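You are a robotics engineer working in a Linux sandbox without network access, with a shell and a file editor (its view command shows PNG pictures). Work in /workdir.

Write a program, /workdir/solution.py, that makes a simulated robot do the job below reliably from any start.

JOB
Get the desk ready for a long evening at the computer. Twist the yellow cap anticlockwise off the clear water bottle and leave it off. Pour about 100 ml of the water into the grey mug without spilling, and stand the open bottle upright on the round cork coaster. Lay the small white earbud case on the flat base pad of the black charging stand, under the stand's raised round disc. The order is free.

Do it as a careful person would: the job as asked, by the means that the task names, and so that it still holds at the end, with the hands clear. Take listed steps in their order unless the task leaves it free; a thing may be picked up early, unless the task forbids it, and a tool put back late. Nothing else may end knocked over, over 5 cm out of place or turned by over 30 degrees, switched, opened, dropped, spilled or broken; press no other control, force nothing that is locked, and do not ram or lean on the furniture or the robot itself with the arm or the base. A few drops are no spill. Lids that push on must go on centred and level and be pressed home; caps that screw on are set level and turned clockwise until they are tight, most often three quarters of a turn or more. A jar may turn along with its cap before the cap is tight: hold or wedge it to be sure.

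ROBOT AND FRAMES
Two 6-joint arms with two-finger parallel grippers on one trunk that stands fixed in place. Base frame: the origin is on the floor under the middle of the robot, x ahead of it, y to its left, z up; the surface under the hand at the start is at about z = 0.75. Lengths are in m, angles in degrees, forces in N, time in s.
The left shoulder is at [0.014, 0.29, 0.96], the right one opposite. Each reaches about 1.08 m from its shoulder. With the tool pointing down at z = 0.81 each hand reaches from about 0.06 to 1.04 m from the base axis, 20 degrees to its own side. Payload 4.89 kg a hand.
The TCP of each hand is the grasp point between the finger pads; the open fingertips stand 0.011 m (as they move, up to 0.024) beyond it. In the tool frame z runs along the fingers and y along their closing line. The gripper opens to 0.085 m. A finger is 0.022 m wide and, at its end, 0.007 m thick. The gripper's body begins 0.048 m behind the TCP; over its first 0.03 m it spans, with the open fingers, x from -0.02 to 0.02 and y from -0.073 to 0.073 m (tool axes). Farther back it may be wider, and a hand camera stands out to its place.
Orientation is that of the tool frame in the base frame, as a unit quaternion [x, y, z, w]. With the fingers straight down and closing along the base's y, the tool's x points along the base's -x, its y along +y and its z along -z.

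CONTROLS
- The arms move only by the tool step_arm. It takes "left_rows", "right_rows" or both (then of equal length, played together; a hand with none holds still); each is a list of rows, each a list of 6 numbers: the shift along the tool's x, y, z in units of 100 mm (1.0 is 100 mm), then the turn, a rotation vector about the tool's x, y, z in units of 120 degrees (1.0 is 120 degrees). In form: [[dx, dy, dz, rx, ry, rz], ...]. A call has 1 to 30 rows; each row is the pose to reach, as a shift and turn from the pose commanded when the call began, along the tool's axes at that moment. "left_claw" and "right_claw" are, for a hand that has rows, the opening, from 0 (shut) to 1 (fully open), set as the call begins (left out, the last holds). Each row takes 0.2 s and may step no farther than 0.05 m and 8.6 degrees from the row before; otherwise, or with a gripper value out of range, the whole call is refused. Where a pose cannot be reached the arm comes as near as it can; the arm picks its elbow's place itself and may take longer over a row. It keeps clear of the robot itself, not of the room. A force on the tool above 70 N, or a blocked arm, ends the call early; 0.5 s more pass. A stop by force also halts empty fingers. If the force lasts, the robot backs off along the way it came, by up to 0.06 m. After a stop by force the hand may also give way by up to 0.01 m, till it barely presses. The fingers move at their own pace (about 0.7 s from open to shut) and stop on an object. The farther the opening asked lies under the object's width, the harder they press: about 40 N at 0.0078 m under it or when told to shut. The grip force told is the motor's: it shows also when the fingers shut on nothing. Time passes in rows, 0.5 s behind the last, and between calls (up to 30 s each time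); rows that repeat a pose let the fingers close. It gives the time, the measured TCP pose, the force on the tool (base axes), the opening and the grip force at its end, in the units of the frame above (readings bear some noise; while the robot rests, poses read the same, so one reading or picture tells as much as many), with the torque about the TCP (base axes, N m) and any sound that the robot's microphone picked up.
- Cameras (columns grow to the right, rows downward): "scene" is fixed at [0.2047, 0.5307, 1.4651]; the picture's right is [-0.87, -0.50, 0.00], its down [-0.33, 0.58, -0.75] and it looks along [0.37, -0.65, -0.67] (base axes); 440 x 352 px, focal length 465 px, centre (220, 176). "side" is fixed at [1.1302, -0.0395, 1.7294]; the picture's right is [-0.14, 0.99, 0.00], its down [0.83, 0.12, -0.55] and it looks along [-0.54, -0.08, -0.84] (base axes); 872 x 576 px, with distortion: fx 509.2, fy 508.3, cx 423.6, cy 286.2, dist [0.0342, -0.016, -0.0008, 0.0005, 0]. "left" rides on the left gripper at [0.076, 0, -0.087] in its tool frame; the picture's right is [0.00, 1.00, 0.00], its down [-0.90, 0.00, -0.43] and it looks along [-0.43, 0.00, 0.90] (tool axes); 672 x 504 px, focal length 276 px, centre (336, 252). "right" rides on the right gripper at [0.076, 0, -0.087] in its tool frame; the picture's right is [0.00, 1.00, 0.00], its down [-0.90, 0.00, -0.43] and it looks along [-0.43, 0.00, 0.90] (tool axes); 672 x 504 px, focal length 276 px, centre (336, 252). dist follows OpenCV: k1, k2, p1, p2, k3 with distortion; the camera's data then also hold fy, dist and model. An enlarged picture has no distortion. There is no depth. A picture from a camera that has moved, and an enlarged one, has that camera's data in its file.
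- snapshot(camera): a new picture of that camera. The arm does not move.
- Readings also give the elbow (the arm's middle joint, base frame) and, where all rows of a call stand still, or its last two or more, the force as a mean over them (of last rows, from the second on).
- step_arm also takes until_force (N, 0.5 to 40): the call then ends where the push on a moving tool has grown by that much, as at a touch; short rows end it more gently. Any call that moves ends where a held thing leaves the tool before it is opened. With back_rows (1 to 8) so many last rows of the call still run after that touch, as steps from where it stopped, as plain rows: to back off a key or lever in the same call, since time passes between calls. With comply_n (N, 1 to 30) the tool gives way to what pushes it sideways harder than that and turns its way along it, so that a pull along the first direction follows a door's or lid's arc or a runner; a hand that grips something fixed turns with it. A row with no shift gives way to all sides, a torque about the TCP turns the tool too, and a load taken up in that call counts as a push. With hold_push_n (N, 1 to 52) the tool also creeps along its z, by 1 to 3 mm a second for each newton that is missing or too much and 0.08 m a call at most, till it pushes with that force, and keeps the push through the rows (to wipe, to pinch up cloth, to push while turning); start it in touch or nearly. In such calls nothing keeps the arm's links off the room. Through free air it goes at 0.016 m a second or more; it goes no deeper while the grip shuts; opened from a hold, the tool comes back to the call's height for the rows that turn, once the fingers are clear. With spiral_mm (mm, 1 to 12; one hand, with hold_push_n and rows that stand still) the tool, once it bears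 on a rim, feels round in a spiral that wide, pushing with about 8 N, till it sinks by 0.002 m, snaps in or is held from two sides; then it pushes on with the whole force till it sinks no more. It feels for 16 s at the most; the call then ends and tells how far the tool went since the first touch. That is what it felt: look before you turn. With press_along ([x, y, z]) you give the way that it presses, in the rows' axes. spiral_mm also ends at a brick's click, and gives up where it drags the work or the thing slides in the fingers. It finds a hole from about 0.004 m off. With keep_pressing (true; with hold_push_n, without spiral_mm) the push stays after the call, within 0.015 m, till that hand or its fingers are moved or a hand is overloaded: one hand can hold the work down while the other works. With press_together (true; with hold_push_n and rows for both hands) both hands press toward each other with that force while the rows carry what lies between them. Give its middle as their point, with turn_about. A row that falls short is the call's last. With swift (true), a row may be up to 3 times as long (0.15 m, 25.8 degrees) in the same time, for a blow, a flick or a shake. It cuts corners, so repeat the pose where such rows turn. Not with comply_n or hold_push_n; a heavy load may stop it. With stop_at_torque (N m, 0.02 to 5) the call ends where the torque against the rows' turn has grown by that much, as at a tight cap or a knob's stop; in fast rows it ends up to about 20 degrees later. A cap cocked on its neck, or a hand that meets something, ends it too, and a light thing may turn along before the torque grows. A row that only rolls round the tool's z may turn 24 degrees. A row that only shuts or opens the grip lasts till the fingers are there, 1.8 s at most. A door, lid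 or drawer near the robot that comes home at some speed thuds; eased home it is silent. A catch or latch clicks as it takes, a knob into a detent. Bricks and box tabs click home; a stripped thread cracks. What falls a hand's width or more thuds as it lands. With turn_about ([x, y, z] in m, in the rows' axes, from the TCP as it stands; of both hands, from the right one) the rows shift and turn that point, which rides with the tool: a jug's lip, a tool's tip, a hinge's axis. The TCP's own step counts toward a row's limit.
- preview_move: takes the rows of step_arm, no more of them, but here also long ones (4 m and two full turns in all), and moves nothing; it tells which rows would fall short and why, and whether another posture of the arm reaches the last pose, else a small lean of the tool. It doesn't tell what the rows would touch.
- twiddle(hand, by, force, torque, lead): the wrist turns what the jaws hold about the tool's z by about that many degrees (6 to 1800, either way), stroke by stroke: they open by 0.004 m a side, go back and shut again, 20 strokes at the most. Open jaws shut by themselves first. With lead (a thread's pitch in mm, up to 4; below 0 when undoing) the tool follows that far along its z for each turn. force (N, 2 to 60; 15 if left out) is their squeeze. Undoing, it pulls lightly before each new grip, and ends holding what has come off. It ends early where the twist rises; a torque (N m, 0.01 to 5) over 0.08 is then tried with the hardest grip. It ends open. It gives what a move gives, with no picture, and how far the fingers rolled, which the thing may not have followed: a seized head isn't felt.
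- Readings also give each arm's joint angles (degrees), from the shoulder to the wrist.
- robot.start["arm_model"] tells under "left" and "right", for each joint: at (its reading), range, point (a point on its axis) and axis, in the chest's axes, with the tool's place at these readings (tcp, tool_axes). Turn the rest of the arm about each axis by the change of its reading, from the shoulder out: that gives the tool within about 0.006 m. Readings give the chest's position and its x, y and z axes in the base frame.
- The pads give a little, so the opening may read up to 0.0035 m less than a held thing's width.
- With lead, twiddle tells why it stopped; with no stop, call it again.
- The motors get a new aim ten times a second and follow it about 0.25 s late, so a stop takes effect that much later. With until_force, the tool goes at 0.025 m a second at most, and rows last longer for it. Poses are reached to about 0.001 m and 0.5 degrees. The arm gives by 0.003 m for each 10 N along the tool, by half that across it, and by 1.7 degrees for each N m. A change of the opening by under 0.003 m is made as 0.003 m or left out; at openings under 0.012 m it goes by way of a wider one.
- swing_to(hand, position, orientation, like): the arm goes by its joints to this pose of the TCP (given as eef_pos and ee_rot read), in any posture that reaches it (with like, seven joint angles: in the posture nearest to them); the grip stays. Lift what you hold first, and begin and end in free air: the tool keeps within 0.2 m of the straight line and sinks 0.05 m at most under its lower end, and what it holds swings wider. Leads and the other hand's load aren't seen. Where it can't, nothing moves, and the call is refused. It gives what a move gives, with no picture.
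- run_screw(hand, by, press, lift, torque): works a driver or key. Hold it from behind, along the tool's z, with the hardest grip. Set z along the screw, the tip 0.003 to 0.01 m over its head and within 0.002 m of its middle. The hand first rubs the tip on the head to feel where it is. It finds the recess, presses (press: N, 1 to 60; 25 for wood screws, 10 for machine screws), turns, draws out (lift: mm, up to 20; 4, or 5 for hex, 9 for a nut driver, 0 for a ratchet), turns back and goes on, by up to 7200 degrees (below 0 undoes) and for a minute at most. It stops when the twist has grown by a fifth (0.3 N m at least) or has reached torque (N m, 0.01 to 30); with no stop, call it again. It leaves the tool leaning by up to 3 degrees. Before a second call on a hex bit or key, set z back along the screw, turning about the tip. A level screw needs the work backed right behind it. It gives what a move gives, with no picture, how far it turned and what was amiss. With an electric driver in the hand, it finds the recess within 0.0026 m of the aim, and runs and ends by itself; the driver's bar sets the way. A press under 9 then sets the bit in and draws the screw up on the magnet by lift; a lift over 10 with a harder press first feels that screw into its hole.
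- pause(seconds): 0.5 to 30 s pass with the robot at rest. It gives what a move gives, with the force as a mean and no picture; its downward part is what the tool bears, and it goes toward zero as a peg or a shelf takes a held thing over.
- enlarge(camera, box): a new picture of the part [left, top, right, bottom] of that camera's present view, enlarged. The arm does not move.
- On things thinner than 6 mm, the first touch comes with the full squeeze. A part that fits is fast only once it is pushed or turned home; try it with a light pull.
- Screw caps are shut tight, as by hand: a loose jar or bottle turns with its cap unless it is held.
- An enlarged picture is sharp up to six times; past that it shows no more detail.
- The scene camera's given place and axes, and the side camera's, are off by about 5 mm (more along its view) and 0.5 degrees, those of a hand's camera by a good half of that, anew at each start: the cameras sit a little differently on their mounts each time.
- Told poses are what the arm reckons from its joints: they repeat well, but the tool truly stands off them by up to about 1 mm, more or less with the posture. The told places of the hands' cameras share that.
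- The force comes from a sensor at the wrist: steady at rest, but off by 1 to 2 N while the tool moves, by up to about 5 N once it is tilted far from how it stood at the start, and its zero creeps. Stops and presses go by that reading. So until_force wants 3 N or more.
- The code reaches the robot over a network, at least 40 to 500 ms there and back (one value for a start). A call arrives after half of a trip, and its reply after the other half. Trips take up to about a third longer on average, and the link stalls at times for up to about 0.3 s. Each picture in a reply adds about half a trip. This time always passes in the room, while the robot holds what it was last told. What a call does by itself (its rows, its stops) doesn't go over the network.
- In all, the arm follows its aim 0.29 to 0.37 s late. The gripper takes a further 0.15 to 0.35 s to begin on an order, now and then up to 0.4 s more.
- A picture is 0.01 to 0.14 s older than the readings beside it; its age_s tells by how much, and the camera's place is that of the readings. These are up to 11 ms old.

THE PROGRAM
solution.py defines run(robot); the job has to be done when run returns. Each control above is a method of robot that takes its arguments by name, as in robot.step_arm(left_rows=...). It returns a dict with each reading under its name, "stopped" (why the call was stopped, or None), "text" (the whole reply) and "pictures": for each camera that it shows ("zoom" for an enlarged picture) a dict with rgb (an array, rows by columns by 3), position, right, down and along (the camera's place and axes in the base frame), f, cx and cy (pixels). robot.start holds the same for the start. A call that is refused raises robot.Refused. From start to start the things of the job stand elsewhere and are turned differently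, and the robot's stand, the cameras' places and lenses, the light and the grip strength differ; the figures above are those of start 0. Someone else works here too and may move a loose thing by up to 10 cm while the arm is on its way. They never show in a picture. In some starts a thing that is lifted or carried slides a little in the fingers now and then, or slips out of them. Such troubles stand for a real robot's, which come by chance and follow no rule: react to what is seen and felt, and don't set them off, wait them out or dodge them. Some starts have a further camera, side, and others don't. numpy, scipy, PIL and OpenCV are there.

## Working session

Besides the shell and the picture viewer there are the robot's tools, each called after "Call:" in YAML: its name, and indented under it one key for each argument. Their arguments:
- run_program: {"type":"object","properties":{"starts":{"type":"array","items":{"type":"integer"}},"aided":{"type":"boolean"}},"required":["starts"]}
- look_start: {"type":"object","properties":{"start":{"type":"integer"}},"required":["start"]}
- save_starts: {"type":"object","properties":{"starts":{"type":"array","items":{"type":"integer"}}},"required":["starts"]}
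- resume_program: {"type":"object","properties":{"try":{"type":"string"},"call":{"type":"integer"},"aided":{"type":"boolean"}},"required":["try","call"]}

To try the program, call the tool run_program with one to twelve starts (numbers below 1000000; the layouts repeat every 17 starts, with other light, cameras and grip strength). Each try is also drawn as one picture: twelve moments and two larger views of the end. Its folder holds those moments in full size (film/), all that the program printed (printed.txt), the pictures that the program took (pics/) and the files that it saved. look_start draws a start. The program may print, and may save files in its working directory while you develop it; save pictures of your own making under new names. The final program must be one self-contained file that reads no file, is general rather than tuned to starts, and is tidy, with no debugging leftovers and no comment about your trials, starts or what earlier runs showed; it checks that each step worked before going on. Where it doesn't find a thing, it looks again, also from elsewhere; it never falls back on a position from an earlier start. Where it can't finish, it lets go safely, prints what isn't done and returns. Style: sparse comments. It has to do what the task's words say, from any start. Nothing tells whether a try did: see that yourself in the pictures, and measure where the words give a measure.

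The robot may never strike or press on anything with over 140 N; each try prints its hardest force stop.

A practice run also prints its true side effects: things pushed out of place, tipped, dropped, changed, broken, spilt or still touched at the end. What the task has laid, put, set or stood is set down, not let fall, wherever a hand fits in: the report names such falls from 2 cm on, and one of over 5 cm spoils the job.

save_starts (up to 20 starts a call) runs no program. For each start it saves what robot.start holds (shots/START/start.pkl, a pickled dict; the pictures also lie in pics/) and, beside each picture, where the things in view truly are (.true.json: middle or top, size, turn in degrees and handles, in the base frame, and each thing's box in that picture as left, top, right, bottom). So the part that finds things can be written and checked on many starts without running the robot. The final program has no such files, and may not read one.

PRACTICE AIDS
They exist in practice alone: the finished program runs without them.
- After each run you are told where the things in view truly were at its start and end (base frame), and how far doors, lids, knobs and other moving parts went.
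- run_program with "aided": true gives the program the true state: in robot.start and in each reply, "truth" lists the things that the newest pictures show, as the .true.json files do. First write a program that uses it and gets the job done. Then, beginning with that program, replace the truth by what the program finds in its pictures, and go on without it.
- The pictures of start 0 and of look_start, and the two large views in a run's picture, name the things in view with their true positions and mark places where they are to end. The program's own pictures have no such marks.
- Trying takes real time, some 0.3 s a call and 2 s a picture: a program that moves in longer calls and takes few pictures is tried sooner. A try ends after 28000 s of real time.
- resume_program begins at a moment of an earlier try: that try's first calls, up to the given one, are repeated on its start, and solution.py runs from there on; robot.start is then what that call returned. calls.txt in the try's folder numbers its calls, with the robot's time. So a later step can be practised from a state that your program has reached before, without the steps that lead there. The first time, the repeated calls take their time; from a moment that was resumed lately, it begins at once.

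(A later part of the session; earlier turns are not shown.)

```bash
cd /workdir && cat dev/p3_job.py | head -520
```

```text
# ---------------------------------------------------------------- looking

RIGHT_REST = np.array([0.45, -0.42, 1.2, 0, 90, 180])
# Before and after the left wrist is turned over.
LEFT_REST = {1: np.array([0.33, 0.42, 1.25, -180, 90, 0]), -1: np.array([0.52, 0.38, 1.29, -10, 0, 0])}
SURVEY = [(0.52, -0.42, 1.2, -15), (0.72, -0.22, 1.15, 10), (0.68, -0.12, 1.18, 120), (0.56, 0.13, 1.17, 25),
          (0.52, -0.14, 1.2, 0)]
# height looked at, distance, half the width in view, and slants of the view to try
SIGHTS = {'bottle': (CAP_TOP, 0.22, 0.05, (8, 20, 35, 48)), 'mug': (MUG_H, 0.29, 0.085, (10, 20, 30)),
          'coaster': (0, 0.38, 0.085, (10, 25, 35, 45, 52)), 'case': (CASE_H, 0.34, 0.07, (8, 18, 30)),
          'stand': (0.06, 0.4, 0.1, (42, 48))}


class Eye:
    """The right hand's camera."""

    def __init__(self, robot, desk, arm):
        self.robot, self.desk, self.arm = robot, desk, arm
        self.mount = self.tint = None
        self.views, self.last, self.look, self.capped = [], None, None, True

    def snapshot(self):
        return self.robot.snapshot(camera='right')['pictures']['right']

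    def survey(self):
        pictures = []
        wobble = np.random.uniform(-1, 1, 4) * [0.03, 0.05, 0.02, 15] * bool(self.views)
        for x, y, z, yaw in SURVEY + wobble:
            pose = np.array([x, y, z, yaw, 90, 180])
            if self.arm.route(pose) is not None:
                self.arm.travel(pose, step=0.045)
                pictures.append(self.snapshot())
        if not pictures:
            raise Stuck('the desk could not be looked over')
        if self.mount is None:
            self.mount, self.tint = calibrate(pictures + [self.robot.start['pictures']['right']]), desk_tint(pictures)
            log('mount', self.mount, self.tint)  # dbg
        self.views = [View(p, self.mount, self.tint) for p in pictures]

    def zoom(self, point, half):
        """An enlarged view round a point; None if the point is out of the picture."""
        x, y, z = (point - self.arm.position - self.arm.axes @ EYE) @ self.arm.axes @ EYE_AXES
        middle = np.array([x, y]) / max(z, 0.01) * FOCAL + np.array(FRAME) / 2
        if (middle < 10).any() or (middle > np.array(FRAME) - 10).any():
            return None
        size = np.array([4 / 3, 1]) * half * FOCAL / z
        box = np.r_[np.maximum(middle - size, 0), np.minimum(middle + size, FRAME)]
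        picture = self.robot.enlarge(camera='right', box=[int(v) for v in box])['pictures']['zoom']
        self.last = View(picture, self.mount, self.tint)
        return self.last

    def viewpoint(self, name, near, slants=None, towards=None, avoid=()):
        """A pose within reach from which the camera has a free view of a place; None if there is none."""
        height, distance, half, usual = SIGHTS[name]
        point, arm = at(near, height), self.arm
        radial = arm.radial(point)
        towards = radial if towards is None else towards
        blockers = [b for b in (*avoid, arm.other.bodies([arm.other.pose])) if b is not None]
        for farther, slant, turn in product((1, 1.25, 1.55), slants or usual, (0, 25, -25, 50, -50, 80, -80)):
            yaw, dip = radial + wrap(towards + turn - radial), min(90, 130 - slant)
            eye = point - farther * distance * aim(yaw, 90 - slant)[:, 2]
            pose = np.r_[eye - aim(yaw, dip, 180) @ EYE, yaw, dip, 180]
            sight = np.c_[np.linspace(eye, point, 12), np.linspace(0, 0.4 * half, 12)][:-3]
            free = min(self.desk.room(sight, (name, 'top', 'clutter', 'coaster')).min(),
                       *(between(sight, b).min() for b in blockers), 1)
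            if free > 0 and arm.room([pose], avoid=avoid)[0] > 0.03 and arm.route(pose) is not None:
                return pose
        return None

    def go(self, name, near, slants=None, avoid=()):
        pose = self.viewpoint(name, near, slants, avoid=avoid)
        if pose is not None:
            self.arm.travel(pose, step=0.045)
        return pose is not None

    def looks(self, name):
        """The forms in which a thing may show."""
        forms = {'bottle': ('bottle' if self.capped else 'neck',), 'case': STANCES, 'stand': ('puck',)}
        return forms.get(name, (name,))

    def glance(self, name, near):
        """Measures a thing from where the camera is."""
        height, _, half, _ = SIGHTS[name]
        view = self.zoom(at(near, height), half)
        if view is not None and name == 'bottle':
            view.eye = view.eye - self.desk.ground(near) * UP
        for look in () if view is None else self.looks(name):
            place = measure_stand(view, near) if name == 'stand' else measure(view, look, near, half)
            if place is not None:
                log('glance', name, near[:2], place, look)  # dbg
                self.look = look
                return place
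        log('glance', name, near[:2], None)  # dbg
        return None

    def guesses(self, name):
        near = self.desk.places.get(name)
        if near is not None:
            yield near, None
            view = View(self.snapshot(), self.mount, self.tint)
            yield from ((place[1:], None) for look in self.looks(name) for place in spot(view, look, near)[:2])
            yield near, (25, 35, 45)
        for fresh in (near is not None, True):
            if fresh:
                self.survey()
            ranked = zip_longest(*(candidates(self.views, look)[:3] for look in self.looks(name)))
            yield from ((place, None) for places in ranked for place in places if place is not None)

    def find(self, name):
        """Looks closely at a thing, searching farther afield when it isn't where it was."""
        for guess, slants in self.guesses(name):
            for _ in range(2):
                if not self.go(name, guess, slants):
                    break
                guess, before = self.glance(name, guess), guess
                if guess is None:
                    break
                if apart(guess, before) < (0.06 if name == 'stand' else 0.025):
                    self.desk.places[name] = guess
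                    if name == 'mug':
                        self.desk.handle = handle_bearing([self.last], guess)
                    return guess
        self.desk.places.pop(name, None)
        raise Stuck(f'the {name} was not found')


# ---------------------------------------------------------------- the job

WANTED_ML, ENOUGH_ML = 100, 88
GRIP_H, BOTTLE_GRIP, CARRY_H, MOST_SLIDE = 0.09, 0.061, 0.045, 0.024
RING_HELD = np.array([RING_H - GRIP_H, 0, 0])
CAP_GRIP_H, CASE_GRIP_H, CASE_DIP = CAP_H + 0.013, 0.0245, 50
CASE_LOAD = np.array([(0, y, 0.013, 0.018) for y in (-0.012, 0.012)])
# A case that has slid may hang open from its lid.
SAGGING_LOAD = np.vstack([CASE_LOAD + k * np.array([0.014, 0, 0.016, 0]) for k in range(3)])
CAP_LOAD = np.array([(0, 0, 0.016, 0.017)])
KEEP_OFF = (('bottle', 0.08), ('mug', 0.1), ('coaster', 0.09), ('case', 0.11))
# What the bottle can hold at a tilt, and where its lip then goes: over the rim, and short of the mug's middle.
HOLDS_TILT, HOLDS_ML = zip((66, 464), (70, 449), (74, 424), (78, 379), (82, 304), (90, 126), (94, 51), (98, 10),
                           (104, 0))
LIP_TILT, LIP_OVER, LIP_SHORT = zip((0, 0.17, 0.1), (25, 0.155, 0.045), (45, 0.11, 0.012), (60, 0.067, 0.009),
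                                    (70, 0.042, 0.009), (80, 0.03, 0.009), (90, 0.024, 0.009), (104, 0.022, 0.009))
ALL_TILTS = range(0, 105, 8)


def pour_poses(pouring, ring, tilts):
    mug, yaw, side, lift = pouring
    lip = ring + unit(ring) * (BOTTLE_H - RING_H) + [0, side * NECK_R, 0]
    poses = []
    for tilt in tilts:
        over = np.interp(tilt, LIP_TILT, LIP_OVER) + lift * np.interp(tilt, [0, 16, 25, 70], [0, 1, 1, 0])
        place = at(mug, MUG_H + over) - np.interp(tilt, LIP_TILT, LIP_SHORT) * side * heading(yaw - 90)
        poses.append(np.r_[place - aim(yaw, 0, side * tilt) @ lip, yaw, 0, side * tilt])
    return poses


def side_approach(place, height, yaw):
    """The left hand's way to a bottle: above and behind it, behind it, round it."""
    grasp = np.r_[at(place, height + GRIP_H), yaw, 0, 0]
    behind = shifted(grasp, 0.02 * UP - 0.042 * heading(yaw))
    return [shifted(behind, 0.16 * UP), behind, grasp]


class Job:
    def __init__(self, robot):
        self.robot, self.desk = robot, Desk()
        self.left, self.right = Arm(robot, self.desk, 'left'), Arm(robot, self.desk, 'right')
        self.left.other, self.right.other = self.right, self.left
        self.eye = Eye(robot, self.desk, self.right)
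        self.troubles = (Stuck, robot.Refused)
        self.poured = self.steepest = 0.0
        self.pouring = self.ring = self.aimed = None

    def look_round(self):
        desk, eye, arm = self.desk, self.eye, self.left
        arm.move(np.r_[arm.pose[:2], LEFT_REST[1][2:]], 0.04)
        arm.travel(LEFT_REST[1], step=0.045)
        eye.survey()
        clutter, desk.front = clutter_map(eye.views)
        desk.set_clutter(clutter)
        for name in ('bottle', 'mug', 'coaster', 'case'):
            for place in candidates(eye.views, name)[:1]:
                desk.places[name] = place[:3]
                desk.claim(name)
        log('survey', desk.front, desk.places)  # dbg
        for name in ('stand', 'coaster'):
            with suppress(Stuck):
                self.find(name)

    def find(self, name):
        first = name not in self.desk.places
        place = self.eye.find(name)
        if first or name == 'case':
            self.desk.claim(name)
        return place

    def rest_right(self):
        self.right.travel(RIGHT_REST, step=0.045)

    def put_down(self, pose, name):
        """Lowers what the right hand holds from just over the pose till it touches, and opens."""
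        arm = self.right
        arm.feel(shifted(pose, -0.008 * UP))
        log('put', name, arm.position - pose[:3], arm.force, arm.width)  # dbg
        self.let_go(name)

    def let_go(self, name):
        arm = self.right
        arm.move(shifted(arm.pose, 0.0005 * UP))
        arm.grip(arm.width + 0.02)
        arm.load = NO_LOAD
        self.desk.places[name] = np.r_[arm.pose[:2], arm.pose[3] + 90]

    def put_aside(self, name, height, dip):
        """Lays what the right hand holds on a free spot of the desk."""
        arm = self.right
        for place in self.desk.free_spots(arm.position, KEEP_OFF)[:120]:
            end = np.r_[at(place, height), arm.radial(place), dip, 180]
            above = shifted(end, 0.035 * UP)
            if arm.room([end], ('top',), arm.width + 0.02, NO_LOAD)[0] > 0.015 and arm.route(above) is not None:
                arm.travel(above)
                self.put_down(end, name)
                return arm.move(shifted(end, 0.1 * UP))
        raise Stuck(f'there is no free spot for the {name}')

    # The water

    def best_side(self, place, height):
        """The roomiest way for the left hand to a bottle standing at the place."""
        arm, options = self.left, []
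        for yaw in range(-100, 70, 5):
            stages = side_approach(place, height, yaw)
            poses = [stages[0]] + line(stages, 0.045) + ([self.hover(stages[-1])] if len(arm.load) else [])
            room = arm.room(poses, ('bottle', 'arm'), OPEN, NO_LOAD).min()
            options.append((min(room, 0.03) - 1e-4 * abs(yaw - arm.radial(place) - 10), room, stages))
        _, room, stages = max(options, key=lambda option: option[0])
        log('side', room, stages[-1])  # dbg
        if room < 0.003:
            raise Stuck('the left hand has no room there')
        return stages

    def turn_left_wrist_over(self):
        """With the wrist turned over, a level hand can work close to the desk."""
        arm = self.left
        for height in (1.3, 1.25, 1.34):
            if arm.flip > 0:
                arm.travel(np.array([0.36, 0.06, height, -110, 0, 0]), step=0.045)
                with suppress(self.robot.Refused):
                    arm.swing(np.array([0.526, 0.06, height, -70, 0, 0]), -1)
        if arm.flip > 0:
            raise Stuck('the left wrist could not be turned over')

    def holds_bottle(self):
        return len(self.left.load) > 0 and abs(self.left.width - BOTTLE_GRIP) < 0.006

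    def slide(self):
        return RING_HELD[0] - np.linalg.norm(self.ring)

    def hover(self, end):
        """The pose above this one that holds the bottle upright, even if it has turned in the fingers."""
        dip = np.clip(-bearing(self.ring[::2]), -2, 25)
        return np.r_[end[:3] + (CARRY_H + self.slide()) * UP, end[3], dip, 0]

    def take_bottle(self):
        arm, eye = self.left, self.eye
        for _ in range(4):
            bottle = self.find('bottle')
            self.rest_right()
            self.turn_left_wrist_over()
            stages = self.best_side(bottle, self.desk.ground(bottle))
            arm.grip(OPEN)
            arm.travel(stages[0])
            watched = eye.go('bottle', bottle, (20, 30, 40, 48), [arm.bodies([stages[0]] + line(stages, 0.045))])
            for k, stage in enumerate(stages):
                if k == 1:
                    arm.move(stage)
                elif k == 2 and arm.feel(stage, 5, 0.005):
                    break
                seen = eye.glance('bottle', bottle) if watched else bottle
                if seen is None or apart(seen, bottle) > 0.008:
                    break
            else:
                if abs(arm.grip(0) - BOTTLE_GRIP) < 0.006:
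                    self.ring, arm.load = RING_HELD, bottle_spheres(RING_HELD)
                    return
                arm.grip(OPEN)
            arm.follow(line([arm.pose] + stages[:k][::-1]))
            self.rest_right()
            arm.travel(LEFT_REST[-1])
        raise Stuck('the bottle could not be gripped')

    def twist_cap_off(self, bottle):
        arm = self.right
        height = self.desk.ground(bottle) + CAP_TOP - CAP_H + CAP_GRIP_H
        pose = np.r_[at(bottle, height), arm.radial(bottle) - 60, 90, 180]
        if arm.solve(shifted(pose, 0.05 * UP + 0.01 * heading(arm.radial(bottle)))) is None:
            self.rest_right()
            self.stand_aside(at(bottle) - 0.2 * heading(arm.radial(bottle)))
            raise Stuck('the cap was out of reach')
        arm.grip(0.052)
        arm.travel(shifted(pose, 0.05 * UP))
        if not arm.feel(pose, 6, 0.005):
            for _ in range(3):
                reply = arm.note(self.robot.twiddle(hand='right', by=-900, force=30, torque=2, lead=-3))
                log(reply['stopped'], reply['text'][-250:], arm.angles, arm.width)  # dbg
                if 'come off' in reply['text']:
                    break
            arm.pose = np.r_[arm.position, arm.angles[0] - arm.angles[6], 90, 180]
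            if abs(arm.width - 2 * CAP_R) < 0.004:
                arm.grip(0)
                if not arm.feel(shifted(arm.pose, 0.025 * UP), 10, 0.005):
                    arm.load, self.eye.capped = CAP_LOAD, False
                    return self.put_aside('cap', CAP_GRIP_H, 90)
        arm.grip(0.052)
        arm.move(shifted(arm.pose, 0.05 * UP))

    def uncap(self):
        for tries_left in (3, 2, 1, 0):
            self.right.grip(OPEN)
            bottle = self.find('bottle')
            self.eye.capped = cap_is_on(self.eye.last, bottle)
            if not self.eye.capped:
                return
            if tries_left:
                self.twist_cap_off(bottle)
        raise Stuck('the cap did not come off')

    def plan_pour(self, mug):
        """Chooses from where to pour, and from where the camera sees into the mug meanwhile."""
        arm, options, plans = self.left, [], []
        for yaw, side, lift in product(range(-110, 40, 6), (1, -1), (0, 0.035)):
            poses = pour_poses((mug, yaw, side, lift), self.ring, ALL_TILTS)
            room = arm.room(poses, ('arm',))
            cost = 1e-4 * abs(yaw - arm.radial(mug)) + 0.1 * lift + 0.002 * (side < 0)
            if room.min() > 0.004:
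                options.append((room.min() + np.minimum(room, 0.03).mean() - cost, (mug, yaw, side, lift), poses))
        for score, pouring, poses in sorted(options, key=lambda option: -option[0]):
            way = arm.route(poses[0], margin=0.012)
            here, arm.pose = arm.pose, poses[0]
            watch = way and self.eye.viewpoint('mug', mug, (28,), pouring[1] + 90 * pouring[2], [arm.bodies(poses)])
            arm.pose = here
            if watch is not None:
                far = np.linalg.norm(watch[:3] - at(mug, MUG_H))
                plans.append((score - 0.15 * max(corner[2] for corner in way) - 0.1 * far, pouring, watch))
            if len(plans) == 16:
                break
        if not plans:
            raise Stuck('there is no room to pour')
        log('pour plan', max(plans, key=lambda plan: plan[0]))  # dbg
        return max(plans, key=lambda plan: plan[0])[1:]

    def tilt(self, goal, turn):
        arm = self.left
        now = abs(arm.pose[5])
        tilts = np.linspace(now, goal, math.ceil(abs(goal - now) / turn) + 1)[1:]
        arm.follow(pour_poses(self.pouring, self.aimed, tilts))

    def aim_lip(self):
        """Looks where the neck is and makes up for a slide; false if the bottle has to be gripped anew."""
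        arm = self.left
        view = self.eye.zoom(arm.position + arm.axes @ self.ring, 0.07)
        ring = view and ring_in_hand(view, arm.position, arm.axes)
        if ring is None:
            return False
        if np.linalg.norm(ring - self.aimed) < 0.007:
            return True
        tilt = abs(arm.pose[5]) - 4
        self.tilt(tilt, 4)
        self.ring, arm.load = ring, bottle_spheres(ring)
        log('slid', ring, self.slide(), arm.room(pour_poses(self.pouring, ring, ALL_TILTS)))  # dbg
        if arm.room(pour_poses(self.pouring, ring, ALL_TILTS)).min() < -0.003:
            return False
        self.aimed = ring
        arm.move(pour_poses(self.pouring, ring, [tilt])[0], 0.007)
        return self.slide() < MOST_SLIDE

    def read_mug(self, mug):
        """Updates what has been poured; false if the mug or its water isn't seen as expected."""
        seen = self.eye.glance('mug', mug)
        if seen is None or apart(seen, mug) > 0.006:
            return False
        water = water_in(self.eye.last, seen)
        log('water', self.left.tilted(), water, self.left.pose[5])  # dbg
        if water is not None:
            self.poured = water
        return water is not None

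    def lift_bottle(self):
        if self.desk.places.pop('bottle', None) is not None:
            self.left.move(shifted(self.left.pose, CARRY_H * UP), 0.01)

    def carry(self, goal):
        self.lift_bottle()
        self.left.travel(goal, margin=0.012, step=0.02)
        if not self.holds_bottle():
            raise Stuck('the bottle slipped')

    def next_tilt(self):
        """The tilt at which most of the missing water will have run out, if it is running already."""
        tilt = self.left.tilted()
        self.steepest = max(self.steepest, tilt)
        holds = np.interp(tilt, HOLDS_TILT, HOLDS_ML) - min(50, 0.7 * (WANTED_ML - self.poured))
        return max(np.interp(holds, HOLDS_ML[::-1], HOLDS_TILT[::-1]), tilt + 0.2, self.steepest - 1.5)

    def pour(self):
        """Pours in steps, reading the mug after each. Ends early if the bottle has to be gripped anew."""
        arm = self.left
        for _ in range(3):
            mug = self.find('mug')
            self.rest_right()
            self.lift_bottle()
            self.aimed = self.ring
            self.pouring, watch = self.plan_pour(mug)
            self.carry(pour_poses(self.pouring, self.aimed, [0])[0])
            self.right.travel(watch, step=0.045)
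            if not self.read_mug(mug):
                continue
            tilt, steady = HOLDS_TILT[0], True
            self.tilt(tilt, 4)
            while steady and self.read_mug(mug) and self.poured < WANTED_ML - 6 and tilt < HOLDS_TILT[-1]:
                tilt, steady = self.next_tilt(), self.aim_lip()
                if steady:
                    self.tilt(tilt, 2)
                    arm.rest(3)
            self.tilt(0, 5)
            if (self.read_mug(mug) and self.poured > ENOUGH_ML) or not steady:
                return
        raise Stuck(f'the mug holds about {self.poured:.0f} ml')

    def stand_bottle(self):
        coaster = self.desk.places['coaster'] if 'coaster' in self.desk.places else self.find('coaster')
        for _ in range(4):
            end = self.best_side(coaster, COASTER_H)[-1]
            self.rest_right()
            self.carry(self.hover(end))
            coaster = self.find('coaster')
            if apart(coaster, end) < 0.006:
                self.rest_right()
                return self.lower_bottle(end)
        raise Stuck('the coaster was not under the bottle')

    def stand_aside(self, near):
        """Stands the bottle on a free spot of the desk."""
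        self.lift_bottle()
        for place in self.desk.free_spots(near)[::4]:
            try:
                end = self.best_side(place, 0)[-1]
            except Stuck:
                continue
            if self.left.route(self.hover(end), margin=0.012) is not None:
                self.carry(self.hover(end))
                return self.lower_bottle(end)
        raise Stuck('there is no free spot for the bottle')

    def lower_bottle(self, end):
        self.left.feel(np.r_[end[:3] - 0.012 * UP, self.left.pose[3:]])
        log('stood', self.left.position - end[:3], self.left.force)  # dbg
        self.release_bottle()

    def release_bottle(self):
        arm = self.left
        arm.grip(OPEN)
        arm.load = NO_LOAD
        self.desk.places['bottle'] = np.r_[arm.pose[:2], 0]
        above, behind, _ = side_approach(arm.pose, arm.pose[2] - DESK - GRIP_H, arm.pose[3])
        arm.move(behind, 0.01)
        arm.move(above)
        arm.travel(LEFT_REST[-1])

    def bottle_on_coaster(self):
        bottle, coaster = self.find('bottle'), self.find('coaster')
        log('bottle on coaster', bottle, coaster)  # dbg
        return apart(bottle, coaster) < 0.014

    def serve_water(self):
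        for tries_left in (3, 2, 1, 0):
            if not self.holds_bottle():
                if self.poured > ENOUGH_ML and self.bottle_on_coaster():
                    return
                if not tries_left:
                    raise Stuck('the bottle kept sliding or did not stay on the coaster')
                self.find('mug')
                self.take_bottle()
            if self.poured <= ENOUGH_ML:
                if 'bottle' in self.desk.places:
                    self.uncap()
                self.pour()
            if self.poured > ENOUGH_ML:
                self.stand_bottle()
            else:
                self.rest_right()
                self.stand_aside(self.left.position)

    # The earbud case

    def case_grasp(self, case, dip, sides):
        """The roomiest grasp as (room, pose, opening); sides are turns from closing along the case's length."""
        arm, options = self.right, []
        for side in sides:
            turn = wrap(case[2] + 90 + side - arm.radial(case))
            opening = (CASE_W if side % 180 else CASE_L) + 0.016
            pose = np.r_[at(case, CASE_GRIP_H), arm.radial(case) + turn, dip, 180]
            pose[:3] -= heading(pose[3]) * (0.003 if dip < 90 else 0)
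            if abs(turn) < (150 if dip == 90 else 110):
                room = arm.room(line([shifted(pose, 0.1 * UP), pose]), ('top', 'case'), opening, NO_LOAD).min()
                options.append((min(room, 0.02) - abs(turn) * 1e-5, pose, opening))
        return max(options, key=lambda option: option[0], default=(-1, None, None))

    def case_still_there(self):
        case = self.desk.places['case']
        view = self.eye.zoom(at(case, CASE_H), 0.06)
        return view is not None and case_shows(view, case, self.eye.look)

    def pick_case(self, pose, opening):
        """True once the case is in the hand."""
        arm = self.right
        arm.grip(opening)
        arm.travel(shifted(pose, 0.1 * UP))
```

```bash
cd /workdir && sed -n 520,731p dev/p3_job.py
```

```text
        arm.travel(shifted(pose, 0.1 * UP))
        if self.case_still_there():
            arm.move(shifted(pose, 0.035 * UP))
            if self.case_still_there() and (not arm.feel(pose, 6, 0.005) or arm.position[2] < pose[2] + 0.004):
                if abs(arm.grip(0) - (opening - 0.018)) < 0.005:
                    arm.load = CASE_LOAD
                    log('case held', arm.width)  # dbg
                    arm.move(shifted(pose, 0.02 * UP), 0.01)
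                    del self.desk.places['case']
                    return True
                log('case width', arm.width)  # dbg
                arm.grip(opening)
        log('case not picked')  # dbg
        arm.move(shifted(pose, 0.1 * UP))
        return False

    def move_case_clear(self, case):
        """Lifts the case from above to a spot where it can be taken aslant."""
        arm = self.right
        room, pose, opening = self.case_grasp(case, 90, (0, 90, 180, 270))
        log('upright grasp', room, pose, opening)  # dbg
        if room < -0.004:
            raise Stuck('there is no room for the fingers round the case')
        ends = []
        for point, turn in product(self.desk.free_spots(case)[:150:3], (0, 40, -40)):
            place = np.r_[point[:2], arm.radial(point) + turn + 90]
            end = np.r_[at(place, CASE_GRIP_H), pose[3] + wrap(place[2] - case[2], 180), 90, 180]
            room = min(self.case_grasp(place, CASE_DIP, (0, 180))[0], arm.room([end], ('top', 'case'), opening)[0])
            ends.append((min(room, 0.018) - 0.02 * apart(place, case), end))
        if not ends:
            raise Stuck('there is no free spot for the case')
        end = max(ends, key=lambda option: option[0])[1]
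        if self.pick_case(pose, opening):
            arm.travel(shifted(end, 0.025 * UP), margin=0.012, step=0.025)
            self.put_down(end, 'case')
            arm.move(shifted(end, 0.1 * UP))

    def case_on_pad(self):
        stand = self.find('stand')
        case = pale_body(self.eye.last, stand - [0.035, 0, 0], PAD_H + CASE_H / 2)
        log('on pad', case, stand)  # dbg
        return case is not None and apart(case, stand) < 0.015

    def way_to_pad(self):
        """The right hand's poses in front of the stand, over the pad and on it."""
        arm, stand, options = self.right, self.desk.places['stand'], []
        for turn in (0, 10, -10, 20, -20):
            ahead = heading(stand[2] + turn)
            end = np.r_[at(stand, PAD_H + CASE_GRIP_H) - 0.003 * ahead, stand[2] + turn, CASE_DIP, 180]
            way = [shifted(end, 0.04 * UP - 0.08 * ahead), shifted(end, 0.01 * UP), end]
            room = arm.room(way, ('stand',), OPEN).min()
            if room > 0.008 and arm.route(way[0], margin=0.012) is not None:
                options.append((min(room, 0.014) - 2e-4 * abs(turn), way))
        if not options:
            raise Stuck('there is no room in front of the stand')
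        return max(options, key=lambda option: option[0])[1]

    def tip_case_over(self, case):
        """Takes a case that stands on its edge from above and sets it down leaning, so that it settles lid up."""
        lid = lid_side(self.eye.last, case)
        room, pose, opening = self.case_grasp(case, 90, (0, 180))
        log('tip over', lid, room, pose)  # dbg
        if room < -0.004:
            raise Stuck('there is no room for the fingers round the case')
        if self.pick_case(pose, opening):
            self.put_aside('case', CASE_GRIP_H, 135 if abs(wrap(lid - pose[3])) > 90 else 45)

    def fold_case_down(self):
        """Sets the case on the desk. One that hangs open is folded shut by a stroke, forwards or backwards."""
        arm, spots = self.right, self.desk.free_spots(self.right.position, KEEP_OFF)
        arm.load = SAGGING_LOAD
        for place in sorted(spots, key=lambda place: apart(place, arm.position))[:300]:
            end = np.r_[at(place, CASE_GRIP_H), arm.radial(place), arm.pose[4], 180]
            above, ends = shifted(end, 0.06 * UP), [shifted(end, k * heading(end[3])) for k in (-0.03, 0.03)]
            if (arm.room(ends, ('top',), arm.width + 0.02, CASE_LOAD).min() > 0.008
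                    and arm.route(above, margin=0.002) and self.eye.viewpoint('case', place) is not None):
                break
        else:
            raise Stuck('there is no free spot for the case')
        arm.travel(above, margin=0.002)
        for stroke in np.outer([0, -1, 1], heading(end[3])):
            if stroke.any() and not arm.feel(shifted(arm.pose, 0.012 * stroke - 0.002 * UP)):
                arm.feel(shifted(arm.pose, 0.02 * (stroke - UP)))
            log('stroke', stroke, arm.position - end[:3], arm.force)  # dbg
            arm.feel(np.r_[arm.pose[:2], end[2] - 0.005, end[3:]], step=0.003)
            log('fold', end, arm.position - end[:3])  # dbg
            if arm.position[2] < end[2] + 0.025:
                break
        self.let_go('case')
        arm.move(shifted(arm.pose, 0.1 * UP))

    def pinch_case_shut(self):
        """Looks at the case that was just set down. If it stands open, pinches it shut from above."""
        arm, case = self.right, self.desk.places['case']
        if not self.eye.go('case', case) or self.eye.glance('case', case) is not None:
            return
        middle = pale_body(self.eye.last, case, CASE_H, 7)
        log('open case', middle, case)  # dbg
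        if middle is not None:
            self.desk.places['case'] = np.r_[middle[:2], case[2]]
            pose = np.r_[at(middle, CASE_W), arm.radial(case) + wrap(case[2] - arm.radial(case), 180), 90, 180]
            arm.grip(OPEN)
            arm.travel(shifted(pose, 0.05 * UP))
            if not arm.feel(pose, 6, 0.005):
                arm.grip(CASE_H - 0.002)
                log('pinched', arm.width)  # dbg
                arm.grip(0.06)
            arm.move(shifted(pose, 0.08 * UP))

    def take_case(self):
        """Ends with the case held aslant, lid up. One that lies on its lid is first stood on its edge."""
        for _ in range(8):
            case = self.find('case')
            room, pose, opening = self.case_grasp(case, CASE_DIP, (0, 180))
            log('slanted grasp', room, pose)  # dbg
            if self.eye.look == 'case on edge':
                self.tip_case_over(case)
            elif room < 0.005:
                self.move_case_clear(case)
            elif self.pick_case(pose, opening):
                if not lid_is_down(self.eye.last, at(case), case[2]):
                    return
                self.put_aside('case', CASE_GRIP_H, 135)
        raise Stuck('the case could not be picked up')

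    def lay_case(self):
        arm = self.right
        self.find('mug')
        if self.case_on_pad():
            return
        self.take_case()
        before, over, end = self.way_to_pad()
        arm.travel(before, margin=0.012)
        foot = arm.position + 0.003 * heading(before[3]) - CASE_GRIP_H * UP
        view = self.eye.zoom(foot + CASE_H / 2 * UP, 0.05)
        if view is None or lid_is_down(view, foot, before[3] + 90) is not False:
            raise Stuck('the case slid in the fingers')
        try:
            if arm.feel(over, 5, 0.005):
                raise Stuck('something is in the way of the pad')
            self.put_down(end, 'case')
            arm.move(over, 0.006)
        finally:
            arm.move(before, 0.012)
        arm.move(shifted(before, 0.07 * UP - 0.04 * heading(before[3])))
        if not self.case_on_pad():
            raise Stuck('the case is not on the pad')

    # When something goes wrong

    def free_right_hand(self):
        arm = self.right
        arm.rest(1)
        if len(arm.load) and arm.width < 0.01:
            self.desk.places['cap' if arm.load is CAP_LOAD else 'case'] = np.r_[arm.position[:2], 0]
            arm.load = NO_LOAD
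            arm.move(shifted(arm.pose, 0.05 * UP))
        elif arm.load is CAP_LOAD:
            self.put_aside('cap', CAP_GRIP_H, 90)
        elif len(arm.load):
            self.fold_case_down()
            self.pinch_case_shut()
        self.rest_right()
        arm.grip(OPEN)

    def steady_left_hand(self):
        if self.left.pose[5]:
            self.tilt(0, 5)
        if len(self.left.load) and not self.holds_bottle():
            self.release_bottle()

    def free_left_hand(self):
        if self.holds_bottle() and 'bottle' in self.desk.places:
            self.release_bottle()
        elif self.holds_bottle():
            self.stand_aside(self.left.position)

    def recover(self, *steps):
        for step in steps:
            with suppress(*self.troubles):
                step()

    def attempt(self, step):
        """Tries a step a few times; returns why it failed, or None."""
        reason = None
        for _ in range(6):
            try:
                return step()
            except self.troubles as trouble:
                log('trouble', trouble)  # dbg
                reason = str(trouble)
                self.recover(self.steady_left_hand, self.free_right_hand)
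        self.recover(self.free_left_hand)
        return reason


def run(robot):
    job = Job(robot)
    reason = job.attempt(job.look_round)
    if reason:
        print('Nothing is done:', reason)
        return
    job.attempt(job.serve_water)
    case = job.attempt(job.lay_case)
    # Once more, as the bottle or the coaster may have been moved meanwhile.
    water = job.attempt(job.serve_water)
    job.recover(job.free_right_hand)
    if water:
        print('Not done: opening the bottle, pouring and standing it on the coaster;', water)
    if case:
        print('Not done: laying the earbud case on the stand;', case)
    print(f'The mug holds about {job.poured:.0f} ml.')
```

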